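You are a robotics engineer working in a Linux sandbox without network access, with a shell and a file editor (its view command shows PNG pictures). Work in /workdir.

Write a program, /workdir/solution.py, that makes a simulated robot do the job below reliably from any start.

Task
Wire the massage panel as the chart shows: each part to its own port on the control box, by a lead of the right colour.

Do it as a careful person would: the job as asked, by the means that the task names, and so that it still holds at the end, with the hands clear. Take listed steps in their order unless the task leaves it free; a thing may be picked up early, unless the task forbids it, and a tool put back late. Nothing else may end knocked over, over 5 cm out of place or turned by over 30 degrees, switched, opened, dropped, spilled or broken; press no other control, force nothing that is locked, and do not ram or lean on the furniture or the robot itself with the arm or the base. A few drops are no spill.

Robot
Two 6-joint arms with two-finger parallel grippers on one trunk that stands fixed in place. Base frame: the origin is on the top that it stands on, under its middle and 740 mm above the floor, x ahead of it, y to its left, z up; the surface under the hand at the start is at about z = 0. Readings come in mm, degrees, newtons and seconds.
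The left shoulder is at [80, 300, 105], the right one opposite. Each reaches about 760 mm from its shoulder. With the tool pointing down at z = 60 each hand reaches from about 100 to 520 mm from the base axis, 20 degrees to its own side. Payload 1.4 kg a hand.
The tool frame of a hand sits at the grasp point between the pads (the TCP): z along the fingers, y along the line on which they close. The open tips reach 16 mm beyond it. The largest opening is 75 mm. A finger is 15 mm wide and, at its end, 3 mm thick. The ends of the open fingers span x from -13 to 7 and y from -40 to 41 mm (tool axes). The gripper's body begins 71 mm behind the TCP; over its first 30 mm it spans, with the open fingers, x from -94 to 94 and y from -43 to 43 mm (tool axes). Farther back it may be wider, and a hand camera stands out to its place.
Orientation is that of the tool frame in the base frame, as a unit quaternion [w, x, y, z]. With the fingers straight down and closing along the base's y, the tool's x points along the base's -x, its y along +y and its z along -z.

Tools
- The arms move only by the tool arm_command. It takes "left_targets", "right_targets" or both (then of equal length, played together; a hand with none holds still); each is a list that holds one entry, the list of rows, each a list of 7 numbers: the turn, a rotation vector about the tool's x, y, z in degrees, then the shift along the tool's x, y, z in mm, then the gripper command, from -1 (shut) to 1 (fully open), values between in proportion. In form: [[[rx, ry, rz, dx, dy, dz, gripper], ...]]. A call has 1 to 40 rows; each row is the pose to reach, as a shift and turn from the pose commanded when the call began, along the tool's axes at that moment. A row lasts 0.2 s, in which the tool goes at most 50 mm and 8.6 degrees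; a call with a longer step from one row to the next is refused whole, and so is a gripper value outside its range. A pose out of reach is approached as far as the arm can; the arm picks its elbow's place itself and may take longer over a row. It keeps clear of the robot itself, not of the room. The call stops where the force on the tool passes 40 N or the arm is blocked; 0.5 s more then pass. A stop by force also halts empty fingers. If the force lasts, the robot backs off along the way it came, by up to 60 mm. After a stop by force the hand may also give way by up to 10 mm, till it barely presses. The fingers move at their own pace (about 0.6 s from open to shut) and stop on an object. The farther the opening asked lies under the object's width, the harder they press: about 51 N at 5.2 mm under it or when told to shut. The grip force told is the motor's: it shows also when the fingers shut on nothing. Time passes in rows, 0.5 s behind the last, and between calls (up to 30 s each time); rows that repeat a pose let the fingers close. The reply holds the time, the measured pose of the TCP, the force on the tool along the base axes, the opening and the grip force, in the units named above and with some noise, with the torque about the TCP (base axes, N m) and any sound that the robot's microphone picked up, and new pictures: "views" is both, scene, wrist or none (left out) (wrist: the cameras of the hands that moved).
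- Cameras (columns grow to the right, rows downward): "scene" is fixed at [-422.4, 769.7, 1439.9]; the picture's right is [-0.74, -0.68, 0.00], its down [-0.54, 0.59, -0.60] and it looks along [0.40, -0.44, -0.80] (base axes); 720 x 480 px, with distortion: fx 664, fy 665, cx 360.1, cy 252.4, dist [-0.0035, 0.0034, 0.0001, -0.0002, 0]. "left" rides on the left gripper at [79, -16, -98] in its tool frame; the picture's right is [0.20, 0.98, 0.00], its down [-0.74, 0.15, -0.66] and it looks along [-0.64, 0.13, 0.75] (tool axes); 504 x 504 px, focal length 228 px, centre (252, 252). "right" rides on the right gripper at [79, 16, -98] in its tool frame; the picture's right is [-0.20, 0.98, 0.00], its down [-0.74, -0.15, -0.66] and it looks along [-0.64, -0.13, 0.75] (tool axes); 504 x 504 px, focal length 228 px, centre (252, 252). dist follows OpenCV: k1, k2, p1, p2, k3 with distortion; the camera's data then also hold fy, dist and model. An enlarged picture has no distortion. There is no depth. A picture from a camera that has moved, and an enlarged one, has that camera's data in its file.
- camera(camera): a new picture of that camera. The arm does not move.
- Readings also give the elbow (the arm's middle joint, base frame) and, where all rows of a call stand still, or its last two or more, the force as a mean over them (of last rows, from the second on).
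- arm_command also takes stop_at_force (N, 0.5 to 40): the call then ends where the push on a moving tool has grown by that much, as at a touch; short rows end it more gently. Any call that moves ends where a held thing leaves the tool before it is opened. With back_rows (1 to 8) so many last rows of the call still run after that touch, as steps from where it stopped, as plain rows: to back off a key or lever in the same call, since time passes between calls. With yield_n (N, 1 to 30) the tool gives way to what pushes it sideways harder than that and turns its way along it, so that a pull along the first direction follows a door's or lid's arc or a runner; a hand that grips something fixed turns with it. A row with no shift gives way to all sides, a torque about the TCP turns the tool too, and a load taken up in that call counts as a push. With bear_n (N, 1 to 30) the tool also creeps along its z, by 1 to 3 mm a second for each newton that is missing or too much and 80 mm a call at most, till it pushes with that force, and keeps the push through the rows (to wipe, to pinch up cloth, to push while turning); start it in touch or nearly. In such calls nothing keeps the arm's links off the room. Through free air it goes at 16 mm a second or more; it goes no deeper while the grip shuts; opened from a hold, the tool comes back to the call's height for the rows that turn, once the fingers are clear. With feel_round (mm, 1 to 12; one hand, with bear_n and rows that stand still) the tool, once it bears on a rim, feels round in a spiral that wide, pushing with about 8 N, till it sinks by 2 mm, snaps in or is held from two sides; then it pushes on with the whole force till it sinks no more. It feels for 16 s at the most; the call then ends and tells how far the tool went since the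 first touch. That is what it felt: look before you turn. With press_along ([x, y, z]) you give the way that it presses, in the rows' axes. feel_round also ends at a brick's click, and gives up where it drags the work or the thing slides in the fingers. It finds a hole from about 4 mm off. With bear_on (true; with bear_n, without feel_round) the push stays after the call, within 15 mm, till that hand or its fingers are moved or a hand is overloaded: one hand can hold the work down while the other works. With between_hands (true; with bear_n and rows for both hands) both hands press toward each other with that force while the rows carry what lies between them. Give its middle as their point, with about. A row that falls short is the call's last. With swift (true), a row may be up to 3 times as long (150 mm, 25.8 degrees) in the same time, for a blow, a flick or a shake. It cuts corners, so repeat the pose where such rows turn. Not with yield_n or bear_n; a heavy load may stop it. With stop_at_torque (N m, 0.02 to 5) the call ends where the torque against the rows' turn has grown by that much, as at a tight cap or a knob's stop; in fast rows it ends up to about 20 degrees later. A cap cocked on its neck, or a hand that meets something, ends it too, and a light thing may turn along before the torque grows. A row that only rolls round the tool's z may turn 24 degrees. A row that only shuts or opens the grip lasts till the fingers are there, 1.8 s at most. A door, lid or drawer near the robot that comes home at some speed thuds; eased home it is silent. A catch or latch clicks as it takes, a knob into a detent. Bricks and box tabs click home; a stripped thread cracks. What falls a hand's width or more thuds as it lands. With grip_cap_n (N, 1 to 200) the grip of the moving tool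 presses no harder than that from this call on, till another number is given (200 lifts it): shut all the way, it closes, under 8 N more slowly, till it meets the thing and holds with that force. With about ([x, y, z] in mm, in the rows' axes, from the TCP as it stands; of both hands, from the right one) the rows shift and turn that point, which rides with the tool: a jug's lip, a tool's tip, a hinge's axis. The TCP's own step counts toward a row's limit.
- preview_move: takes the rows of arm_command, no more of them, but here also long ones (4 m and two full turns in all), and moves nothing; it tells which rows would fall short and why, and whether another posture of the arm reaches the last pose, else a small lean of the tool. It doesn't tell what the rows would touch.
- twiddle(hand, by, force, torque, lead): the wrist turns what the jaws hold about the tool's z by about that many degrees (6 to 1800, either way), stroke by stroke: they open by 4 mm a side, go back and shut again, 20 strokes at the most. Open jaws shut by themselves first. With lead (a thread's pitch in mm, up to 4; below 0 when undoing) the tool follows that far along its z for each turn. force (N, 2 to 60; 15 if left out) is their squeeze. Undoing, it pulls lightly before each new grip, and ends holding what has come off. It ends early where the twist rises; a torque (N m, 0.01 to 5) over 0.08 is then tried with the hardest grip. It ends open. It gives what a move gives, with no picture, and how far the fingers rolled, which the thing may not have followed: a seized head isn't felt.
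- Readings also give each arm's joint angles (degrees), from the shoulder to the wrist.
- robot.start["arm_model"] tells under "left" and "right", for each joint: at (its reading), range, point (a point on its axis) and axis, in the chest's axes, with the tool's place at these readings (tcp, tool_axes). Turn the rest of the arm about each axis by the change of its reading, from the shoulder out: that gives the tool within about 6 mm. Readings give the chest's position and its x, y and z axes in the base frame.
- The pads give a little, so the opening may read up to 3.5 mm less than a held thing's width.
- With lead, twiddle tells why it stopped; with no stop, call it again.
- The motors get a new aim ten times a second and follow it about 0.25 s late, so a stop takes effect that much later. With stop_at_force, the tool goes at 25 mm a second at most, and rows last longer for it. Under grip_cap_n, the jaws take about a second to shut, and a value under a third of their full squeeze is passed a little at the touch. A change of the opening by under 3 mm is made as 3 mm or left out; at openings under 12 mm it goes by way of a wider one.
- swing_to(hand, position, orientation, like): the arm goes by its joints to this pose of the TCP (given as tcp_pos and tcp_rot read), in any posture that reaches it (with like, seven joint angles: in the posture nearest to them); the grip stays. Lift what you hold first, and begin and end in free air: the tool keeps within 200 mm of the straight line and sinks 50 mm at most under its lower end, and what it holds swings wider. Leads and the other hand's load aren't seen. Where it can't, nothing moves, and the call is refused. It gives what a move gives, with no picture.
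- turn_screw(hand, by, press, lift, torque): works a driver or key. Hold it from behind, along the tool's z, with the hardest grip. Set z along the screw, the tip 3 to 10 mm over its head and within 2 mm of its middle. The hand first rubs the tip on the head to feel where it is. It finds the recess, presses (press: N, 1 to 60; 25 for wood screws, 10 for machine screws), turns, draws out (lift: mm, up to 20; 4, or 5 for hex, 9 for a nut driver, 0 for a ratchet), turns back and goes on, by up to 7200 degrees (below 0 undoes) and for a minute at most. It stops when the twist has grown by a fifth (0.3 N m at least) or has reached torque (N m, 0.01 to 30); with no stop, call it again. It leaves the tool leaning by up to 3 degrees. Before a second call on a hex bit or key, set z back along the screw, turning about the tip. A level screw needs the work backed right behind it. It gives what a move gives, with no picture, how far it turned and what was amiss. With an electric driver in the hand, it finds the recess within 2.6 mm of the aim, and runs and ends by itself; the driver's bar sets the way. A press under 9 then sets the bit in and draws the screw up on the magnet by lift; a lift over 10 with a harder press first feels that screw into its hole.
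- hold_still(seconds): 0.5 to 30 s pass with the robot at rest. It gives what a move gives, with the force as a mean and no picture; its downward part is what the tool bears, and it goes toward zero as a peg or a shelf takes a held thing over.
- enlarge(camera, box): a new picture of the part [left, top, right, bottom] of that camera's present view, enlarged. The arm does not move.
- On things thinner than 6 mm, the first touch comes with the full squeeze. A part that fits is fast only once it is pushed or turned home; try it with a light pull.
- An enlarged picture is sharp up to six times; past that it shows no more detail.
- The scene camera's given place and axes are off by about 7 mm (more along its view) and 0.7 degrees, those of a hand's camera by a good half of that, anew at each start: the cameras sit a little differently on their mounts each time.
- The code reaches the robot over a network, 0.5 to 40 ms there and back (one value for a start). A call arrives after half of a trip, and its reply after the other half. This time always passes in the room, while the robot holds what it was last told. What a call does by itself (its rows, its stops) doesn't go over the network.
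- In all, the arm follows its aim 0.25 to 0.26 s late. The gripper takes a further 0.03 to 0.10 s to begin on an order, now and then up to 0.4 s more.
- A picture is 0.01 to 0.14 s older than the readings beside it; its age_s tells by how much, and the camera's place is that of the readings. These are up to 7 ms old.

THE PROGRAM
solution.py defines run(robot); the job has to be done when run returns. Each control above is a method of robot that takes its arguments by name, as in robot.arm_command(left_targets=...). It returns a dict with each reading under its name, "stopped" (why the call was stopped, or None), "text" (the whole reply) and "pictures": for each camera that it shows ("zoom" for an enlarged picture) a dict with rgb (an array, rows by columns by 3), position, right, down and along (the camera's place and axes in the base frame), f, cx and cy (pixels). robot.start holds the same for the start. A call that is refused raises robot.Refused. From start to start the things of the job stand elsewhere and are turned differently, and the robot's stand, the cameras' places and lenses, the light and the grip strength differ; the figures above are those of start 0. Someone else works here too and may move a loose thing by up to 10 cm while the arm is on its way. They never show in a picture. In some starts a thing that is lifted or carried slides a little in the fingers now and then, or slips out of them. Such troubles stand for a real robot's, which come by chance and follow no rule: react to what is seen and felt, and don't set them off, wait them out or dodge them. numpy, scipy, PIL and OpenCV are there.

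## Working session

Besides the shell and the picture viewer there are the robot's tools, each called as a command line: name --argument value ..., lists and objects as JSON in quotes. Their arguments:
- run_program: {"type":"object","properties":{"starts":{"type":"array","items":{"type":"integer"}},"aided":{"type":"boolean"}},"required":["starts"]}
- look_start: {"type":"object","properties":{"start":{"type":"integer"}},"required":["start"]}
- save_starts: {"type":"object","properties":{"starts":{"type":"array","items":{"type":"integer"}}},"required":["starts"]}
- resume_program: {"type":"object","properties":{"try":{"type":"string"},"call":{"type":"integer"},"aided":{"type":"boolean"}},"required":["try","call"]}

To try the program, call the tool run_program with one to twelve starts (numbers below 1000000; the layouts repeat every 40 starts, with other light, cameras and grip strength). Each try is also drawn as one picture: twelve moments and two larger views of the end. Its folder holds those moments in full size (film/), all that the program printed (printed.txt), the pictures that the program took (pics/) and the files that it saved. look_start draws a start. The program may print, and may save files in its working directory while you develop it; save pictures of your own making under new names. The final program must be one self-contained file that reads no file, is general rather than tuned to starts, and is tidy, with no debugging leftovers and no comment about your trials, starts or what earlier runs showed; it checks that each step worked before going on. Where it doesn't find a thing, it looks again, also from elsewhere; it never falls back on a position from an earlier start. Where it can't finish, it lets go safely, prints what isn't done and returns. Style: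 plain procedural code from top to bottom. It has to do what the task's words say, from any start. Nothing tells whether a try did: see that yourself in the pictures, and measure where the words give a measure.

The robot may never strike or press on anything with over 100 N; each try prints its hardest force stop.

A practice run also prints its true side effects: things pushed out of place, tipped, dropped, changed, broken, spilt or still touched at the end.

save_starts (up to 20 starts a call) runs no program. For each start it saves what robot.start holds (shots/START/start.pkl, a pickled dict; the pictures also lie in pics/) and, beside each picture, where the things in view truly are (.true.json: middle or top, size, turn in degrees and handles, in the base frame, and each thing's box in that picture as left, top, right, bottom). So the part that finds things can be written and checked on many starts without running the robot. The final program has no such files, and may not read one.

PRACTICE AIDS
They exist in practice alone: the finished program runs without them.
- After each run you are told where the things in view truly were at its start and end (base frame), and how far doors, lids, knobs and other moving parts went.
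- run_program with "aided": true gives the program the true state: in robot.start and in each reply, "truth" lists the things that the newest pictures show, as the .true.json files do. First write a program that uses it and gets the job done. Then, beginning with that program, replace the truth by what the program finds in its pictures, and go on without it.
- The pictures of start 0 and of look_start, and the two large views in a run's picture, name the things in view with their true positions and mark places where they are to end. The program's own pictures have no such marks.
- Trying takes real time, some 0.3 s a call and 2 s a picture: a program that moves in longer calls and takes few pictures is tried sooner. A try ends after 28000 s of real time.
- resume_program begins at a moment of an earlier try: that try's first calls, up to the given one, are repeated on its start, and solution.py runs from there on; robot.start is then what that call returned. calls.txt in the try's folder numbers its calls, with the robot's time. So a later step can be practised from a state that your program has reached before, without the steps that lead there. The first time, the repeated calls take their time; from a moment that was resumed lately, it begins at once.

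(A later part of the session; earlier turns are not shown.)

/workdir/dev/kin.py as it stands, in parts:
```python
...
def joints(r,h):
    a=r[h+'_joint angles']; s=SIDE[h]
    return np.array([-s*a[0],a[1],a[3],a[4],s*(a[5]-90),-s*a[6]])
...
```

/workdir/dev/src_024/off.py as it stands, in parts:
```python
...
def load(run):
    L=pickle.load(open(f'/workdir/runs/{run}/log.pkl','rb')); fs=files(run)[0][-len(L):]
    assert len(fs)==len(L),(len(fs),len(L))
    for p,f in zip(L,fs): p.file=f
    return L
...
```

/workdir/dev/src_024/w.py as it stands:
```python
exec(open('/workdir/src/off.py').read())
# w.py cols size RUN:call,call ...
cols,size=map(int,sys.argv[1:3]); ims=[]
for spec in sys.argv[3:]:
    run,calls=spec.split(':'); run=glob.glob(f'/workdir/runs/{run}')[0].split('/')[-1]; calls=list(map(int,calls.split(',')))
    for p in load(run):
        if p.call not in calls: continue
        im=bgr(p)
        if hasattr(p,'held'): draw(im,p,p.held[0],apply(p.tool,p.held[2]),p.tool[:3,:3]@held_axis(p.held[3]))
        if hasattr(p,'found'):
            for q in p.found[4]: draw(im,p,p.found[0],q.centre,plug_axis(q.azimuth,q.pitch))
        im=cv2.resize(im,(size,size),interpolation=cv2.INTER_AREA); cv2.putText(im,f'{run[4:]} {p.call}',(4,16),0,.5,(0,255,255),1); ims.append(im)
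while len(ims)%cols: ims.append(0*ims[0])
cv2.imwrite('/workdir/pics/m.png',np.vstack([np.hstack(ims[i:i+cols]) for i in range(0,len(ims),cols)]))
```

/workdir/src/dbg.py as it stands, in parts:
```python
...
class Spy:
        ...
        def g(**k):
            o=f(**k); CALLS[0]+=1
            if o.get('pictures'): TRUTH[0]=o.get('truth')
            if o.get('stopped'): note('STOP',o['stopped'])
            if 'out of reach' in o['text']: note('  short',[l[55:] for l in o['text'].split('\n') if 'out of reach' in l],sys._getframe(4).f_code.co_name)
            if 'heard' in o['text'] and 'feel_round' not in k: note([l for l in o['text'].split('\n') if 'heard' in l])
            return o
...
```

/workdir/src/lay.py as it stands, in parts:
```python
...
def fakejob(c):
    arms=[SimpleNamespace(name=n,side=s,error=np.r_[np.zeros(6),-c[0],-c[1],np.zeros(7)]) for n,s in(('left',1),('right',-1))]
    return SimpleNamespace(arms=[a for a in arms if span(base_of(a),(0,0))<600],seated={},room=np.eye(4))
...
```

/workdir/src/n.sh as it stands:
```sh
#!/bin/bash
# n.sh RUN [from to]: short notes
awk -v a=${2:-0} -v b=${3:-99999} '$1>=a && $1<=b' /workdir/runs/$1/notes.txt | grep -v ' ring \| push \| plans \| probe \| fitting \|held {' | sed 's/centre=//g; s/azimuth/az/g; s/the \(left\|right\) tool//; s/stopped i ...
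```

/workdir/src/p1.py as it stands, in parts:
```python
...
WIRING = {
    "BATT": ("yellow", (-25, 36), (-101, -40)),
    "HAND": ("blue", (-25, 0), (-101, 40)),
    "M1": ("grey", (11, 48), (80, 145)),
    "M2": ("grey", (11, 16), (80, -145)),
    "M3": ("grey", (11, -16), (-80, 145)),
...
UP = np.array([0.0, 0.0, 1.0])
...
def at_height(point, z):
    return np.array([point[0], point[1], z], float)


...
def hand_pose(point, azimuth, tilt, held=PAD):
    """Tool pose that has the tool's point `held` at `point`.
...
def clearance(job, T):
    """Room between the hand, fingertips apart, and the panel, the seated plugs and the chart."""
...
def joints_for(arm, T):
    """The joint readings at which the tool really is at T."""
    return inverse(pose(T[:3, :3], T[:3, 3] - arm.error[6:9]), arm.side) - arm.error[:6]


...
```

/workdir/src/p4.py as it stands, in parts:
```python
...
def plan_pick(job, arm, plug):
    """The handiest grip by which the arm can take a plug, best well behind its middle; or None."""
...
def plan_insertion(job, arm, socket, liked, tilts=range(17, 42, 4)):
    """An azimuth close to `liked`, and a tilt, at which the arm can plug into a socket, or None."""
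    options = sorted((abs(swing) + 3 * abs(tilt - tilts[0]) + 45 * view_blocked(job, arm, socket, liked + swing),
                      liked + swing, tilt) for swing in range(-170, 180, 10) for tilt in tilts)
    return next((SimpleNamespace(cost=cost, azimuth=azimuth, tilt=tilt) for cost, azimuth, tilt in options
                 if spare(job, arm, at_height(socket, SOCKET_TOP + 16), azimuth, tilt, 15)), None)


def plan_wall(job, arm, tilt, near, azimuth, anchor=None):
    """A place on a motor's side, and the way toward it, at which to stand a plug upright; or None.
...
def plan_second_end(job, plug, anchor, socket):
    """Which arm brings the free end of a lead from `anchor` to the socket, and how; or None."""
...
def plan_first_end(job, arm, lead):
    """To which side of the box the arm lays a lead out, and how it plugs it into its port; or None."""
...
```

```bash
cd /workdir/src; cat > piv.py <<'E'
import re,sys,glob
for run in sys.argv[1:]:
    L=open(f'/workdir/runs/{run}/notes.txt').read().split('\n'); print('##',run); cur=None; name=''; prev=''
    for i,l in enumerate(L):
        if '=====' in l: name=' '.join(l.split()[2:4])
        m=re.search(r'push (\S+) (\S+) \((\S+) (\S+) (\S+)\) \[.*\] (\S+)',l)
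        h=re.search(r'angle=(\S+) ahead=(\S+) fit=(\S+)} tilt (\S+) \[(\d*)',l)
        if m:
            if cur is None: cur=f'{l.split()[0]} {name} [{prev}]'
            if float(m[1])<10: cur+=f' >{float(m[2]):.0f}'
        elif h:
            prev=f'{float(h[4]):.0f}/{h[5]}a{float(h[2]):.0f}f{float(h[3]):.1f}'
            if cur is not None: cur+=(' ' if ' push ' in L[i-1] else ' => ')+prev
        elif cur: print(cur); cur=None
E
python3 piv.py 027_start4 027_start6; grep -h "feel\|eased" ../runs/027_start4/notes.txt | head -12; grep -h panel ../runs/027*/notes.txt | tr '\n' ';'; echo; ./n.sh 027_start6 540 800
```

```text
## 027_start4
67 BATT 0 [60/a7f2.6] >0 9/a3f2.4 >1 1/a3f2.4 => 3/a3f2.8
117 BATT 1 [62/a3f2.4] >0 3/a-2f2.3 => 8/a-1f2.7
166 HAND 0 [62/59a7f2.8] >0 8/13a3f2.3 >0 1/5a3f2.4 => 5/7a3f2.6
219 HAND 1 [53/a6f2.7] >0 9/a3f2.3 >1 5/a3f2.2 >3 2/a2f2.1 => 4/a2f2.5
270 M1 0 [61/60a6f2.2] >0 9/13a3f2.1 >1 1/3a2f2.2 => 1/5a2f2.5
319 M1 1 [58/59a7f2.7] >0 16/12a6f2.0 >4 2/1a4f2.0 => 1/1a5f2.7
370 M2 0 [61/59a9f2.2] >0 9/13a6f2.1 >1 2/1a5f2.1 => 1/2a5f2.4
422 M2 1 [61/62a7f2.5] >0 8/12a4f2.1 >0 0/4a3f2.0 => 2/6a3f2.6
472 M3 0 [61/58a6f2.2] >0 9/13a4f2.1 >1 3/1a2f2.1 => 1/2a2f2.4
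524 M3 1 [60/57a8f2.4] >0 9/14a5f2.0 >1 3/6a3f1.9 => 2/7a3f2.4
574 HEAT 0 [63/60a8f2.7] >0 14/12a-1f0.7 => 10/14a5f2.8
627 HEAT 1 [58/61a4f2.4] >0 2/3a2f2.2 => 2/6a1f2.6
675 M4 0 [57/59a8f2.3] >0 7/5a-5f1.2 => 5/7a4f2.5
730 M4 1 [64/61a6f2.4] >0 0/1a4f2.0 => 1/2a4f2.4
## 027_start6
67 BATT 0 [60/a7f2.7] >0 4/a3f2.4 => 6/a3f2.9
118 BATT 1 [60/a8f2.9] >0 4/a5f2.3 => 6/a5f2.7
170 HAND 0 [64/a9f2.7] >0 8/a6f2.3 >1 2/a5f2.4 => 4/a5f2.6
225 HAND 1 [50/a5f2.4] >0 9/a2f2.3 >1 2/a2f2.2 => 5/a2f2.6
276 M1 0 [58/59a6f2.4] >0 4/1a1f1.9 => 3/0a1f2.2
351 M1 1 [58/59a6f2.6] >0 12/14a4f2.1 >2 6/9a3f2.0 >4 1/2a2f1.9 => 1/4a2f2.7
402 M2 0 [57/59a7f2.3] >0 5/2a2f2.1 => 2/0a2f2.2
452 M2 1 [60/52a7f2.6] >0 12/8a2f1.9 => 16/6a6f2.5
468 M2 1 [13/10a2f2.6] >2 7/9a3f1.6 => 18/7a-1f2.1
516 M3 0 [60/59a7f2.2] >0 3/7a2f2.1 => 5/9a3f2.5
568 M3 1 [47/49a6f2.3] >0 11/11a5f2.0 >2 0/1a4f1.8 => 1/2a3f2.3
615 HEAT 0 [60/59a6f2.7] >0 0/0a3f1.2 => 3/7a2f2.8
664 HEAT 1 [53/52a6f2.7] >0 6/5a4f2.2 => 5/2a4f2.6
732 HEAT 1 [40/40a6f2.6] >0 16/9a3f2.2 => 13/8a3f2.7
90   feel (-1.6 -0.2 -11.2) [-1.30 4.2 24.6] True
91   eased (-0.3 -0.6 -7.7) [-1.5 1.9 3.8]
137   feel (-2.2 -0.9 -11.5) [-5.8 -7.2 27.2] True
138   eased (-0.1 -0.1 -5.1) [-0.90 -1.9 2.7]
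192   feel (-2.2 0.5 -14.4) [-1.5 -4.9 24.5] True
193   eased (-1.3 1.5 -11.3) [-1.8 -2.0 5.0]
244   feel (-1.1 0.7 -15.1) [-4.3 2.7 27.0] True
245   eased (0.3 0.2 -10.5) [-1.30 1.20 3.1]
292   feel (-1.9 2.8 -11.5) [0.00 -1.5 25.4] True
293   eased (0.0 1.4 -7.7) [-1.8 0.80 5.8]
338   feel (-2.2 0.2 -10.1) [-1.40 1.10 25.0] True
339   eased (0.3 0.4 -6.8) [-2.1 0.50 5.2]
47 panel (-0.0 -0.0) 0.00 0.66;145 panel (0.2 0.0) 0.04 0.65;251 panel (-0.9 -0.6) -0.19 0.65;346 panel (-1.3 -1.1) -0.17 0.60;451 panel (-0.3 -0.4) -0.11 0.59;553 panel (-1.2 -1.0) -0.23 0.57;656 panel (-0.3 -0.5) -0.06 0.56;755 panel (-0.5 -0.5) -0.10 0.56;47 panel (0.0 -0.0) -0.00 0.69;147 panel (-0.4 -0.2) -0.01 0.70;255 panel (-1.1 -1.5) -0.25 0.69;257 panel (0.4 -0.0) 0.06 0.68;329 panel (0.9 1.5) 0.18 0.68;381 panel (1.0 0.8) 0.14 0.67;495 panel (0.8 0.8) 0.17 0.64;594 panel (0.5 1.1) 0.09 0.64;691 panel (0.9 1.4) 0.24 0.64;710 panel (0.7 0.9) 0.17 0.63;753 panel (0.3 -0.3) -0.00 0.63;
541   hop 2 aim (0.3 0.1 -3.6) tip (0.5 0.4 0.4) miss (0.4 -0.7) [0.90 0.50 6.4]
542 [heard: snap]
542   feel (-1.2 -0.8 -13.0) [-2.4 -5.4 24.2] True
543   eased (-0.6 -0.2 -9.1) [1.30 -1.20 8.8]
546 ===== M3 1 t 792.1
550  look left (-10.0 199.0 15.0) [{(-11.8 216.3 12.6) az=91.4 pitch=30.8 roll=0 fit=0.81}]
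550 free {(-11.8 216.3 12.6) az=91.4 pitch=30.8 roll=0 fit=0.81} left {wall=[(-68.5 125.1 36.0) 120] az=119.5 tilt=17 cost=6.9}
552 pick {(-9.4 216.9 7.1) az=102.2 pitch=11.8 roll=0 fit=0.88} {cost=0.00 point=(-8.0 210.2 8.6) az=102.2 tilt=-15 gap=28.0 back=7}
557   gap 11.2 55.2
583   hop 0 aim (3.7 -6.5 -4.5) tip (3.8 -6.3 0.4) miss (-5.2 9.3) [-1.00 0.60 13.6]
586   hop 1 aim (-1.5 2.8 -4.1) tip (-1.4 3.5 -2.1) miss (1.7 -2.8) [-0.20 0.60 4.1]
587 [heard: snap]
587   feel (-1.9 -0.5 -10.2) [-2.3 1.10 24.7] True
588   eased (-0.6 -0.8 -6.8) [-1.20 0.40 5.5]
594 panel (0.5 1.1) 0.09 0.64
594 ===== HEAT 0 t 860.4
596  look left (-170.1 290.7 6.0) [{(-171.3 259.0 9.3) az=177.7 pitch=19.6 roll=0 fit=0.94}]
598 pick {(-171.2 260.6 5.9) az=177.6 pitch=0.54 roll=0 fit=0.98} {cost=0.00 point=(-164.2 260.3 6.0) az=177.6 tilt=-15 gap=28.0 back=7}
605   gap 11.0 54.5
607 wall [(-57.0 145.0 36.0) 180]
632   hop 0 aim (1.3 -7.4 -4.5) tip (0.8 -7.5 1.2) miss (-0.3 10.5) [-0.10 1.40 10.7]
635   hop 1 aim (1.0 3.1 -3.3) tip (0.9 3.0 -1.4) miss (0.7 -3.7) [0.90 -0.10 4.5]
636 [heard: snap]
636   feel (-1.3 -0.1 -9.7) [-2.1 5.6 25.5] True
637   eased (-0.5 -0.7 -6.0) [-2.5 2.5 3.4]
640 ===== HEAT 1 t 930.8
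645  look right (-10.0 -251.0 15.0) [{(-6.1 -216.5 5.9) az=237.8 pitch=1.5 roll=0 fit=1.04}]
645 free {(-6.1 -216.5 5.9) az=237.8 pitch=1.5 roll=0 fit=1.04} right {wall=[(-68.5 -125.1 36.0) 240] az=-113.3 tilt=33 cost=170.8}
647 pick {(-5.8 -215.9 5.8) az=238.2 pitch=1.33 roll=0 fit=1.04} {cost=20.0 point=(-2.1 -210.0 6.0) az=238.2 tilt=5 gap=28.0 back=7}
653   gap 11.0 55.3
678 STOP  3 (right hand): the force on the tool passed its limit at 49 N (the readings are from after the stop); the commanded pose is now the measured one
678 TROUBLE  3 (right hand): the force on the tool passed its limit at 49 N (the readings are from after the stop); the commanded pose is now the measured one
691 panel (0.9 1.4) 0.24 0.64
691 ===== HEAT 1 t 1012.2
695  look right (-10.0 -251.0 15.0) [{(-3.7 -230.0 17.8) az=204.5 pitch=52.9 roll=0 fit=0.92}]
695 free {(-3.7 -230.0 17.8) az=204.5 pitch=52.9 roll=0 fit=0.92} right {wall=[(-68.5 -125.1 36.0) 240] az=-113.3 tilt=33 cost=154.9}
697 pick {(-1.4 -228.7 14.7) az=201.4 pitch=39.8 roll=0 fit=0.96} {cost=15.0 point=(3.6 -226.7 19.2) az=201.4 tilt=0 gap=28.0 back=7}
704   gap 0.00 42.3
704 TROUBLE the fingers missed the plug
710 panel (0.7 0.9) 0.17 0.63
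710 ===== HEAT 1 t 1043.0
714  look right (4.9 -226.6 15.0) [{(1.1 -230.0 8.0) az=202.0 pitch=16.2 roll=0 fit=0.94}]
714 free {(1.1 -230.0 8.0) az=202.0 pitch=16.2 roll=0 fit=0.94} right {wall=[(-68.5 -125.1 36.0) 240] az=-113.3 tilt=33 cost=170.8}
716 pick {(2.8 -228.5 6.8) az=200.2 pitch=5.1 roll=0 fit=1.01} {cost=5.0 point=(9.3 -226.1 7.4) az=200.2 tilt=-10 gap=28.0 back=7}
721   gap 11.0 55.1
741 TROUBLE the plug did not go in
753 panel (0.3 -0.3) -0.00 0.63
753 ===== HEAT 1 t 1110.6
```

```bash
cd /workdir/src; awk '($1>=655 && $1<=691) || ($1>=722 && $1<=753) || ($1>=276 && $1<=330) || ($1>=445 && $1<=482)' ../runs/027_start6/notes.txt | cut -c1-150; python3 w.py 4 400 027_start6:655-679,695,697,733-741,691
```

```text
276   push 40 0.00 (22.7 -1.0 1.3) [4.6 0.10 0.40] 5.1
277   push 22 0.00 (10.1 -0.1 8.4) [3.8 -0.60 0.20] 5.7
280   push 7 0.00 (-0.3 1.4 15.3) [0.60 1.10 4.5] 5.7
281   held {angle=12.0 ahead=1.00 fit=1.9} tilt 4.2 [1]
284   held {angle=13.0 ahead=1.20 fit=2.2} tilt 2.8 [0]
284  fitting {cost=0.00 azimuth=-100 tilt=15.0}
289   held {angle=14.0 ahead=1.40 fit=2.5} tilt 3.2 [4]
292    ring (-0.7 -0.3 0.0) 0.44
292   hop 0 aim (1.3 7.4 -4.5) tip (1.3 7.8 0.3) miss (-2.0 -8.4) [1.30 -0.30 12.3]
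295    ring (-0.5 -0.1 0.0) 0.28
295   hop 1 aim (-0.7 -1.0 -4.2) tip (-1.1 -1.1 -2.0) miss (0.7 2.9) [0.20 0.30 5.2]
296 [heard: snap]
296   feel (-1.5 1.5 -9.8) [-0.90 -0.20 24.8] True
297   eased (0.1 0.7 -6.5) [-2.1 1.5 4.7]
300 ===== M1 1 t 431.7
304  look left (-10.0 263.0 15.0) [{centre=(-19.2 262.1 14.1) azimuth=100.8 pitch=37.4 roll=0 fit=0.85} {centre=(64.7 302.4 6.1) azimuth=0.44 pitch=2.
304 free {centre=(-19.2 262.1 14.1) azimuth=100.8 pitch=37.4 roll=0 fit=0.85} left {wall=[(74.0 122.8 36.0) 75] azimuth=84.6 tilt=17 cost=21.9}
306 pick {centre=(-17.0 261.7 10.3) azimuth=109.8 pitch=23.9 roll=0 fit=0.86} {cost=0.00 point=(-14.8 255.7 13.2) azimuth=109.8 tilt=-15 gap=28.0 back
310   probe (0.0 0.2 -1.5) [-0.90 0.20 0.20]
312   gap 10.7 55.2
314   held {angle=27.0 ahead=17.8 fit=1.39} tilt 42.0 [89]
316   held {angle=28.0 ahead=17.8 fit=1.48} tilt 42.9 [89]
318   held {angle=-10.0 ahead=17.8 fit=1.29} tilt 5.0 [89]
318 TROUBLE the plug sits badly in the fingers
329 panel (0.9 1.5) 0.18 0.68
329 ===== M1 1 t 474.4
445   held {angle=80.0 ahead=6.8 fit=2.6} tilt 60.1 [52]
452   push 40 0.00 (-0.3 21.0 1.6) [1.9 4.9 1.5] 6.1
453   push 22 0.00 (0.4 10.1 9.6) [-1.20 1.30 0.20] 5.6
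456   push 7 0.00 (-0.1 2.1 14.9) [3.1 2.5 1.00] 5.3
457   held {angle=5.0 ahead=1.8 fit=1.9} tilt 11.5 [8]
460   held {angle=29.0 ahead=6.0 fit=2.5} tilt 16.4 [6]
460  fitting False
462   held {angle=6.0 ahead=2.0 fit=2.6} tilt 12.8 [10]
468   push 7 2.1 (-0.3 2.3 11.2) [1.6 2.3 0.40] 7.0
469   held {angle=10.0 ahead=3.0 fit=1.6} tilt 6.9 [9]
472   held {angle=-3.0 ahead=-1.20 fit=2.1} tilt 17.5 [7]
472  fitting {cost=170.0 azimuth=93.2 tilt=-1.00}
476   held {angle=6.0 ahead=2.0 fit=2.4} tilt 8.9 [12]
476  fitting {cost=32.0 azimuth=-96.8 tilt=12.0}
479   held {angle=6.0 ahead=2.0 fit=2.7} tilt 7.7 [6]
482    ring (1.4 -1.2 0.0) 0.44
482   hop 0 aim (0.9 7.4 -4.5) tip (0.8 7.8 1.6) miss (0.2 -10.5) [1.6 0.10 10.7]
655   held {angle=87.0 ahead=6.2 fit=2.7} tilt 81.8 [79]
655  fitting False
658   held {angle=86.0 ahead=6.4 fit=2.7} tilt 53.3 [52]
664   push 40 0.00 (11.0 15.3 1.9) [2.1 2.0 2.2] 5.3
667   push 22 0.00 (3.2 7.7 9.4) [1.40 1.20 0.00] 5.2
669   push 7 0.00 (1.7 3.2 15.7) [0.30 1.9 1.20] 5.5
670   held {angle=27.0 ahead=4.2 fit=2.2} tilt 5.8 [5]
673   held {angle=26.0 ahead=4.0 fit=2.6} tilt 4.6 [2]
673  fitting {cost=12.0 azimuth=-113.3 tilt=32.0}
676   held {angle=27.0 ahead=4.0 fit=2.4} tilt 9.5 [8]
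678 STOP stopped in row 3 (right hand): the force on the tool passed its limit at 49 N (the readings are from after the stop); the commanded pose is n
678 TROUBLE stopped in row 3 (right hand): the force on the tool passed its limit at 49 N (the readings are from after the stop); the commanded pose i
691 panel (0.9 1.4) 0.24 0.64
691 ===== HEAT 1 t 1012.2
723   held {angle=73.0 ahead=6.4 fit=2.6} tilt 80.4 [80]
723  fitting False
726   held {angle=73.0 ahead=6.4 fit=2.6} tilt 40.1 [40]
732   push 40 0.00 (11.5 17.6 3.1) [1.20 3.1 1.20] 5.4
734   push 22 0.00 (5.5 9.7 9.7) [1.7 2.3 -0.40] 5.5
737   push 7 0.00 (0.3 1.7 14.6) [1.5 0.90 0.10] 5.9
738   held {angle=16.0 ahead=2.6 fit=2.2} tilt 16.4 [9]
741   held {angle=19.0 ahead=3.4 fit=2.7} tilt 12.6 [8]
741  fitting None
741 TROUBLE the plug did not go in
753 panel (0.3 -0.3) -0.00 0.63
753 ===== HEAT 1 t 1110.6
```

View /workdir/pics/m.png

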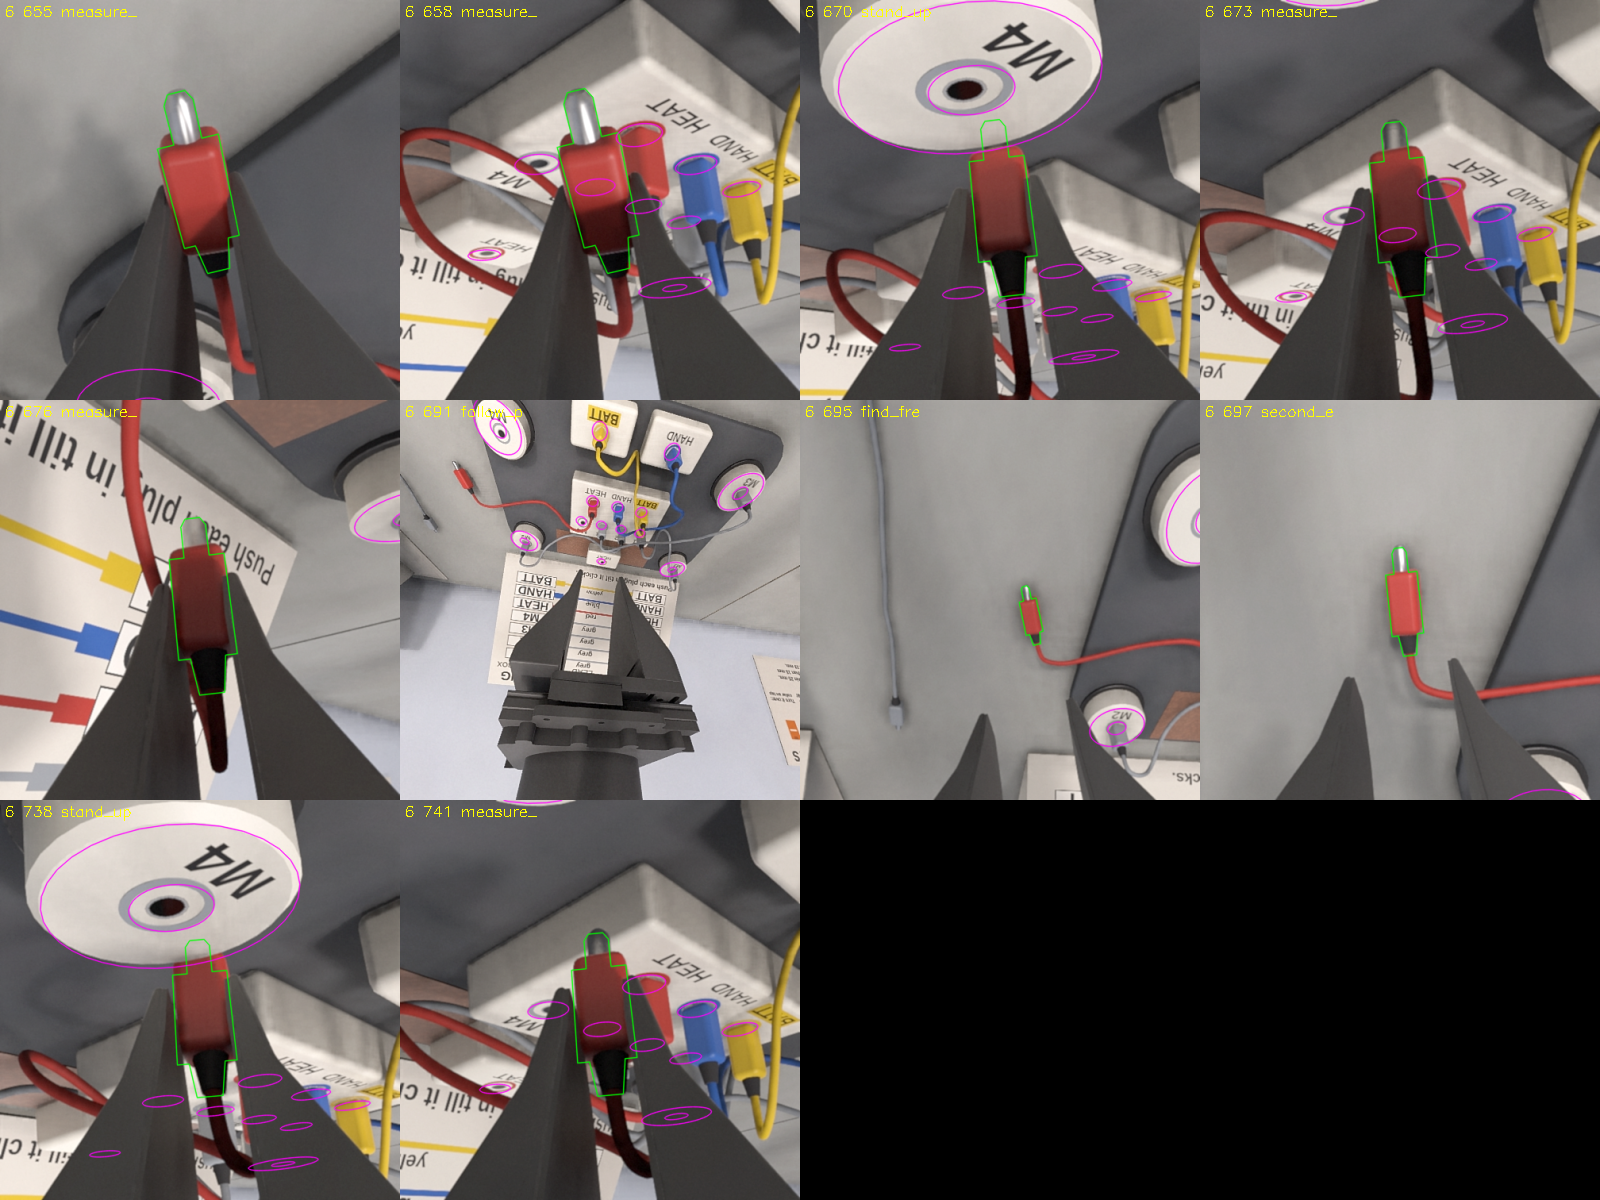

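```bash
cd /workdir/src; for r in ../runs/02[3-7]*; do awk '/=====/{n=$3} / free \{/ && (n=="HEAT"||n=="M4"||n=="M2"){print FILENAME,n,$0}' $r/notes.txt | sed 's/..\/runs\///; s/\/notes.txt//; s/centre=//; s/roll=[0-9]* //' | cut -c1-170; done | sort -k2,2 -s; cat > c.py <<'E'
exec(open('/workdir/src/lay.py').read().split("if __name__")[0])
for p in load('027_start6'):
    if p.call in(647,670,676): print(p.call,p.joints.round(0))
for c in ((381,33),(416,68),(416,-3),(381,386)):
    job=fakejob(c); print('PANEL',c)
    for name,(col,port,sock) in WIRING.items():
        lead=SimpleNamespace(port=port,socket=sock); P=[p for p in (plan_first_end(job,a,lead) for a in job.arms) if p]
        def el(arm,s,az,t): return int(joints_for(arm,hand_pose(at_height(s,100),az,t))[2])
        a=[(p.arm.name[0],p.azimuth,p.tilt,el(p.arm,port,p.azimuth,p.tilt)) for p in P]
        job.seated[port]=1; p=min(P,key=lambda p:p.cost); q=plan_second_end(job,SimpleNamespace(centre=p.spot+10*UP,azimuth=90*np.sign(p.spot[1]),pitch=40),port,sock)
        print('  ',name,a,'then',q.arm.name[0],round(q.azimuth),q.tilt,el(q.arm,sock,q.azimuth,q.tilt))
        if name=='HEAT':
            arm=job.arms[0]; f=plan_insertion(job,arm,sock,17); print('      left:',f,el(arm,sock,f.azimuth,f.tilt),plan_wall(job,arm,f.tilt,sock,238,port))
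            for pitch in(0,20,45):
                print('      ',pitch,[(az,(lambda g:g and (int(g.azimuth-az),g.tilt))(plan_pick(job,arm,SimpleNamespace(centre=np.array([-6,-216,6+pitch*.22]),azimuth=az,pitch=pitch)))) for az in range(220,300,10)])
        job.seated[sock]=1
E
python3 c.py
```

```text
024_start14 HEAT 586 free {(-16.9 -169.4 16.0) azimuth=224.9 pitch=-0.93 fit=1.03} right {wall=[(-68.5 -125.1 36.0) 240] azimuth=-103.3 tilt=25 cost=138.8}
026_start19 HEAT 576 free {(-23.3 -252.6 8.5) azimuth=277.9 pitch=18.9 fit=0.98} left {wall=[(-68.5 -125.1 36.0) 240] azimuth=86.7 tilt=17 cost=96.8}
026_start3 HEAT 688 free {(-6.5 -225.4 5.8) azimuth=245.6 pitch=-0.61 fit=1.08} right {wall=[(-68.5 -125.1 36.0) 240] azimuth=-113.3 tilt=25 cost=158.8}
027_start4 HEAT 607 free {(-0.1 -239.0 15.7) azimuth=272.3 pitch=42.5 fit=0.98} right {wall=[(-68.5 -125.1 36.0) 240] azimuth=-103.3 tilt=25 cost=133.8}
027_start6 HEAT 645 free {(-6.1 -216.5 5.9) azimuth=237.8 pitch=1.5 fit=1.04} right {wall=[(-68.5 -125.1 36.0) 240] azimuth=-113.3 tilt=33 cost=170.8}
027_start6 HEAT 695 free {(-3.7 -230.0 17.8) azimuth=204.5 pitch=52.9 fit=0.92} right {wall=[(-68.5 -125.1 36.0) 240] azimuth=-113.3 tilt=33 cost=154.9}
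027_start6 HEAT 714 free {(1.1 -230.0 8.0) azimuth=202.0 pitch=16.2 fit=0.94} right {wall=[(-68.5 -125.1 36.0) 240] azimuth=-113.3 tilt=33 cost=170.8}
024_start14 M2 373 free {(5.5 -202.2 5.1) azimuth=242.6 pitch=-0.74 fit=0.85} right {wall=[(74.0 -122.8 36.0) 285] azimuth=-66.8 tilt=17 cost=34.9}
024_start3 M2 370 free {(-13.6 -201.7 6.0) azimuth=237.6 pitch=-1.7 fit=0.88} right {wall=[(74.0 -122.8 36.0) 285] azimuth=-76.8 tilt=17 cost=39.9}
026_start1 M2 565 free {(-75.7 -192.6 17.0) azimuth=271.7 pitch=48.4 fit=0.77} right {wall=[(74.0 -122.8 36.0) 285] azimuth=-76.8 tilt=17 cost=40.5}
026_start1 M2 599 free {(-45.3 -164.8 18.5) azimuth=299.2 pitch=17.2 fit=0.91} right {wall=[(74.0 -122.8 36.0) 285] azimuth=-76.8 tilt=17 cost=86.9}
026_start19 M2 372 free {(-20.5 -201.0 6.2) azimuth=246.5 pitch=1.8 fit=0.96} left {wall=[(80.0 -122.0 36.0) 270] azimuth=-76.8 tilt=17 cost=34.9}
026_start19 M2 402 free {(-28.1 -200.8 5.9) azimuth=249.6 pitch=0.52 fit=0.97} left {wall=[(80.0 -122.0 36.0) 270] azimuth=-76.8 tilt=17 cost=34.9}
026_start3 M2 401 free {(12.7 -203.5 5.9) azimuth=246.2 pitch=-2.3 fit=0.85} right {wall=[(74.0 -122.8 36.0) 285] azimuth=-76.8 tilt=17 cost=21.9}
026_start3 M2 432 free {(-25.3 -206.8 14.5) azimuth=256.8 pitch=37.7 fit=0.84} right {wall=[(74.0 -122.8 36.0) 285] azimuth=-76.8 tilt=17 cost=11.9}
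026_start3 M2 500 free {(-27.3 -190.5 16.7) azimuth=211.5 pitch=45.2 fit=0.82} right {wall=[(74.0 -122.8 36.0) 285] azimuth=-76.8 tilt=17 cost=11.9}
026_start4 M2 609 free {(-2.3 -184.7 6.8) azimuth=236.8 pitch=3.4 fit=0.86} None None
026_start4 M2 637 free {(-21.5 -179.5 15.9) azimuth=239.1 pitch=-4.2 fit=0.84} right {wall=[(74.0 -122.8 36.0) 285] azimuth=-66.8 tilt=17 cost=6.9}
026_start5 M2 464 free {(-34.9 -201.3 16.1) azimuth=234.7 pitch=44.3 fit=0.86} right {wall=[(74.0 -122.8 36.0) 285] azimuth=-66.8 tilt=17 cost=6.9}
026_start5 M2 558 free {(-15.7 -200.9 5.2) azimuth=240.1 pitch=-2.5 fit=0.89} right {wall=[(74.0 -122.8 36.0) 285] azimuth=-66.8 tilt=17 cost=56.9}
027_start4 M2 402 free {(8.2 -175.9 16.2) azimuth=239.9 pitch=-4.8 fit=0.90} right {wall=[(74.0 -122.8 36.0) 285] azimuth=-66.8 tilt=17 cost=11.9}
027_start6 M2 433 free {(4.7 -201.7 8.3) azimuth=255.2 pitch=16.9 fit=0.82} right {wall=[(80.0 -122.0 36.0) 270] azimuth=-76.8 tilt=17 cost=11.9}
024_start14 M4 682 free {(-31.9 -264.7 5.7) azimuth=239.4 pitch=-6.0 fit=0.82} right {wall=[(-68.5 -125.1 36.0) 240] azimuth=-133.2 tilt=17 cost=6.9}
026_start3 M4 902 free {(-7.3 -246.1 6.2) azimuth=237.8 pitch=-2.3 fit=0.84} right {wall=[(-63.7 -128.7 36.0) 225] azimuth=-133.2 tilt=17 cost=11.9}
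027_start4 M4 708 free {(-4.9 -243.2 5.7) azimuth=241.0 pitch=-1.6 fit=0.87} right {wall=[(-68.5 -125.1 36.0) 240] azimuth=-133.2 tilt=17 cost=11.9}
647 [ 27.  30.  80.  64.   2. -29.]
670 [ 37.   4. 118.  26.  11. -17.]
676 [ 37.  54.  32.  60.  15. -24.]
PANEL (381, 33)
   BATT [('l', 90, 17, 85), ('r', 150, 17, 25)] then r -135 17 92
   HAND [('l', -110, 17, 65), ('r', -90, 17, 62)] then l 152 17 104
   M1 [('l', -100, 17, 65), ('r', -90, 17, 13)] then l 75 17 62
   M2 [('l', 110, 17, 75), ('r', 180, 17, 38)] then r -67 17 49
   M3 [('l', -120, 17, 49), ('r', -90, 17, 54)] then l 119 17 113
   HEAT [('l', 100, 17, 72), ('r', 120, 17, 57)] then r -103 25 13
      left: namespace(cost=70, azimuth=87, tilt=17) 13 (array([ -57.78, -139.05,   36.  ]), 195)
       0 [(220, None), (230, None), (240, None), (250, None), (260, None), (270, None), (280, None), (290, None)]
       20 [(220, None), (230, None), (240, None), (250, None), (260, None), (270, None), (280, None), (290, None)]
       45 [(220, None), (230, None), (240, None), (250, None), (260, None), (270, None), (280, None), (290, None)]
   M4 [('l', 110, 17, 58), ('r', 120, 17, 48)] then r -133 17 107
PANEL (416, 68)
   BATT [('l', 90, 17, 81), ('r', 190, 21, 13)] then r -135 17 77
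   HAND [('l', -110, 17, 64), ('r', -90, 17, 24)] then l 152 17 104
   M1 [('l', -100, 17, 61), ('r', -100, 29, 13)] then l 75 17 46
   M2 [('l', 110, 17, 70), ('r', 180, 25, 13)] then r -87 17 13
   M3 [('l', -120, 17, 47), ('r', -100, 17, 13)] then l 119 17 108
   HEAT [('l', 100, 17, 70), ('r', 140, 17, 28)] then r -103 37 13
      left: namespace(cost=90, azimuth=107, tilt=17) 13 (array([ -60.08, -133.5 ,   36.  ]), 210)
       0 [(220, None), (230, None), (240, None), (250, None), (260, None), (270, None), (280, None), (290, None)]
       20 [(220, None), (230, None), (240, None), (250, None), (260, (-10, -20)), (270, (-20, -20)), (280, None), (290, None)]
       45 [(220, None), (230, None), (240, None), (250, None), (260, None), (270, None), (280, None), (290, None)]
   M4 [('l', 110, 17, 55), ('r', 150, 17, 13)] then r -133 17 95
PANEL (416, -3)
   BATT [('l', 90, 17, 68), ('r', 150, 17, 35)] then r -135 17 93
   HAND [('l', -130, 17, 44), ('r', -90, 17, 61)] then l 152 17 92
   M1 [('l', -120, 17, 44), ('r', -90, 17, 13)] then l 75 17 34
   M2 [('l', 110, 17, 53), ('r', 140, 29, 20)] then r -77 17 37
   M3 [('l', -150, 17, 13), ('r', -90, 17, 50)] then l 119 17 103
   HEAT [('l', 100, 17, 48), ('r', 120, 17, 58)] then r -113 25 13
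      left: namespace(cost=124, azimuth=117, tilt=25) 13 (array([ -60.08, -156.5 ,   36.  ]), 150)
       0 [(220, None), (230, None), (240, None), (250, None), (260, None), (270, None), (280, None), (290, None)]
       20 [(220, None), (230, None), (240, None), (250, None), (260, None), (270, None), (280, None), (290, None)]
       45 [(220, None), (230, None), (240, None), (250, None), (260, None), (270, None), (280, None), (290, None)]
   M4 [('l', 110, 17, 13), ('r', 120, 17, 47)] then r -133 17 105
PANEL (381, 386)
   BATT [('l', 90, 17, 91)] then l -135 17 121
   HAND [('l', -90, 17, 100)] then l 152 17 114
   M1 [('l', -90, 17, 88)] then l 125 17 35
   M2 [('l', 110, 17, 88)] then l -77 17 62
   M3 [('l', -90, 17, 91)] then l 119 17 89
   HEAT [('l', 100, 17, 100)] then l 87 17 54
      left: namespace(cost=70, azimuth=87, tilt=17) 54 (array([ -68.5 , -125.08,   36.  ]), 240)
       0 [(220, (0, 0)), (230, (0, 5)), (240, (0, 5)), (250, (0, -10)), (260, (0, -10)), (270, (0, -10)), (280, (0, -10)), (290, (-10, -10))]
       20 [(220, (0, -5)), (230, (0, 0)), (240, (0, 0)), (250, (0, -15)), (260, (0, -15)), (270, (0, -15)), (280, (0, -15)), (290, (-10, -15))]
       45 [(220, (0, -10)), (230, (0, -5)), (240, (0, -5)), (250, (0, -15)), (260, (0, -15)), (270, (0, -15)), (280, (0, -15)), (290, (-10, -15))]
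   M4 [('l', 110, 17, 93)] then l -133 17 115awk: fatal: cannot open file `../runs/025_start14/notes.txt' for reading: No such file or directory
```

```bash
cd /workdir/src; cat > c.py <<'E'
exec(open('/workdir/src/lay.py').read().split("if __name__")[0])
for c in ((381,33),(416,68),(416,-3)):
    job=fakejob(c); print('PANEL',c)
    for n,(col,port,sock) in WIRING.items():
        if n not in('HEAT','M4'): job.seated[port]=job.seated[sock]=1
    job.seated[WIRING['HEAT'][1]]=1
    for arm,azs in zip(job.arms,((90,110,130,150,170),(-100,-120,-140,-160))):
        for az in azs:
            row=[]
            for t in(17,25,33,41):
                T=hand_pose(at_height((95,0),58),az,t); q=joints_for(arm,T); q2=joints_for(arm,hand_pose(at_height((95,0),76),az,t))
                row.append('%3d/%3d j4 %2d cl %2d'%(q[2],q2[2],q[3],clearance(job,T)))
            print('  ',arm.name[0],'%4d'%az,' | '.join(row))
E
python3 c.py; awk '$1>=640 && $1<=656' ../runs/027_start4/notes.txt | cut -c1-140;  python3 w.py 4 400 027_start4:636-649 026_start3:713-723
```

```text
PANEL (381, 33)
   l   90  41/ 33 j4 77 cl 30 |  54/ 49 j4 67 cl 29 |  64/ 60 j4 58 cl 28 |  72/ 69 j4 50 cl 17
   l  110  48/ 42 j4 69 cl 17 |  64/ 60 j4 55 cl 23 |  77/ 74 j4 43 cl 29 |  88/ 85 j4 31 cl 17
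   l  130  52/ 46 j4 65 cl  2 |  70/ 66 j4 49 cl 11 |  84/ 81 j4 34 cl 21 |  96/ 93 j4 20 cl 31
   l  150  53/ 47 j4 64 cl -4 |  71/ 67 j4 47 cl  7 |  86/ 83 j4 32 cl 20 |  98/ 95 j4 18 cl 17
   l  170  51/ 45 j4 66 cl -1 |  69/ 65 j4 50 cl 11 |  83/ 79 j4 36 cl 26 |  94/ 92 j4 22 cl 31
   r -100  13/ 13 j4 86 cl 26 |  38/ 29 j4 68 cl 29 |  58/ 53 j4 52 cl 33 |  71/ 68 j4 39 cl 17
   r -120  13/ 13 j4 83 cl  9 |  49/ 43 j4 58 cl 16 |  68/ 64 j4 41 cl 24 |  82/ 79 j4 26 cl 31
   r -140  13/ 13 j4 82 cl -2 |  52/ 47 j4 55 cl  8 |  71/ 68 j4 37 cl 19 |  86/ 83 j4 21 cl 31
   r -160  13/ 13 j4 83 cl -4 |  50/ 44 j4 57 cl  8 |  69/ 65 j4 40 cl 22 |  83/ 80 j4 25 cl 17
PANEL (416, 68)
   l   90  19/ 13 j4 89 cl 30 |  41/ 33 j4 75 cl 29 |  52/ 47 j4 67 cl 28 |  61/ 56 j4 59 cl 17
   l  110  36/ 24 j4 76 cl 17 |  55/ 50 j4 61 cl 23 |  69/ 65 j4 49 cl 29 |  80/ 77 j4 37 cl 17
   l  130  42/ 34 j4 70 cl  2 |  63/ 59 j4 52 cl 11 |  78/ 75 j4 38 cl 21 |  90/ 88 j4 24 cl 31
   l  150  44/ 37 j4 67 cl -4 |  66/ 62 j4 49 cl  7 |  81/ 78 j4 34 cl 20 |  94/ 91 j4 19 cl 17
   l  170  43/ 35 j4 69 cl -1 |  64/ 60 j4 51 cl 11 |  79/ 76 j4 36 cl 26 |  92/ 89 j4 22 cl 31
   r -100  13/ 13 j4 84 cl 26 |  13/ 13 j4 78 cl 29 |  13/ 13 j4 73 cl 33 |  46/ 40 j4 49 cl 17
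   r -120  13/ 13 j4 81 cl  9 |  13/ 13 j4 74 cl 16 |  39/ 31 j4 54 cl 24 |  62/ 58 j4 34 cl 31
   r -140  13/ 13 j4 80 cl -2 |  13/ 13 j4 73 cl  8 |  45/ 39 j4 48 cl 19 |  67/ 63 j4 29 cl 31
   r -160  13/ 13 j4 81 cl -4 |  13/ 13 j4 74 cl  8 |  40/ 32 j4 53 cl 22 |  63/ 59 j4 33 cl 17
PANEL (416, -3)
   l   90  13/ 13 j4 89 cl 30 |  13/ 13 j4 85 cl 29 |  33/ 18 j4 71 cl 28 |  50/ 45 j4 58 cl 17
   l  110  13/ 13 j4 85 cl 17 |  32/ 13 j4 69 cl 23 |  56/ 51 j4 51 cl 29 |  71/ 67 j4 36 cl 17
   l  130  13/ 13 j4 82 cl  2 |  43/ 36 j4 60 cl 11 |  65/ 61 j4 41 cl 21 |  80/ 77 j4 25 cl 31
   l  150  13/ 13 j4 81 cl -4 |  45/ 39 j4 58 cl  7 |  67/ 63 j4 39 cl 20 |  82/ 79 j4 23 cl 17
   l  170  13/ 13 j4 83 cl -1 |  40/ 32 j4 62 cl 11 |  62/ 58 j4 44 cl 26 |  77/ 74 j4 29 cl 31
   r -100  13/ 13 j4 87 cl 26 |  22/ 13 j4 78 cl 29 |  49/ 43 j4 59 cl 33 |  63/ 59 j4 46 cl 17
   r -120  13/ 13 j4 83 cl  9 |  42/ 34 j4 62 cl 16 |  63/ 59 j4 45 cl 24 |  77/ 74 j4 30 cl 31
   r -140  13/ 13 j4 82 cl -2 |  47/ 41 j4 57 cl  8 |  68/ 64 j4 39 cl 19 |  83/ 80 j4 23 cl 31
   r -160  13/ 13 j4 82 cl -4 |  46/ 40 j4 58 cl  8 |  67/ 63 j4 40 cl 22 |  82/ 79 j4 24 cl 17
643    ring (-0.2 -1.2 0.0) 0.77
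643   hop 0 aim (1.7 7.3 -4.5) tip (0.8 7.4 0.5) miss (-1.3 -9.2) [0.30 -0.10 7.4]
646    ring (-0.3 -1.2 0.0) 0.56
646   hop 1 aim (0.4 -1.9 -4.0) tip (0.4 -2.3 -1.2) miss (-0.0 2.7) [0.00 -0.40 2.3]
647 [heard: snap]
647   feel (-3.1 1.1 -13.3) [-5.2 -6.6 25.2] True
648   eased (-1.5 1.1 -8.6) [-1.10 -3.0 8.5]
656 panel (-0.3 -0.5) -0.06 0.56
656 ===== M4 0 t 950.2
656 plans [[left {azimuth=110 tilt=17 cost=68.1 spot=(-10.0 -263.0 15.0)}] [right {azimuth=120 tilt=17 cost=78.1 spot=(-10.0 -263.0 15.0)}]]
```

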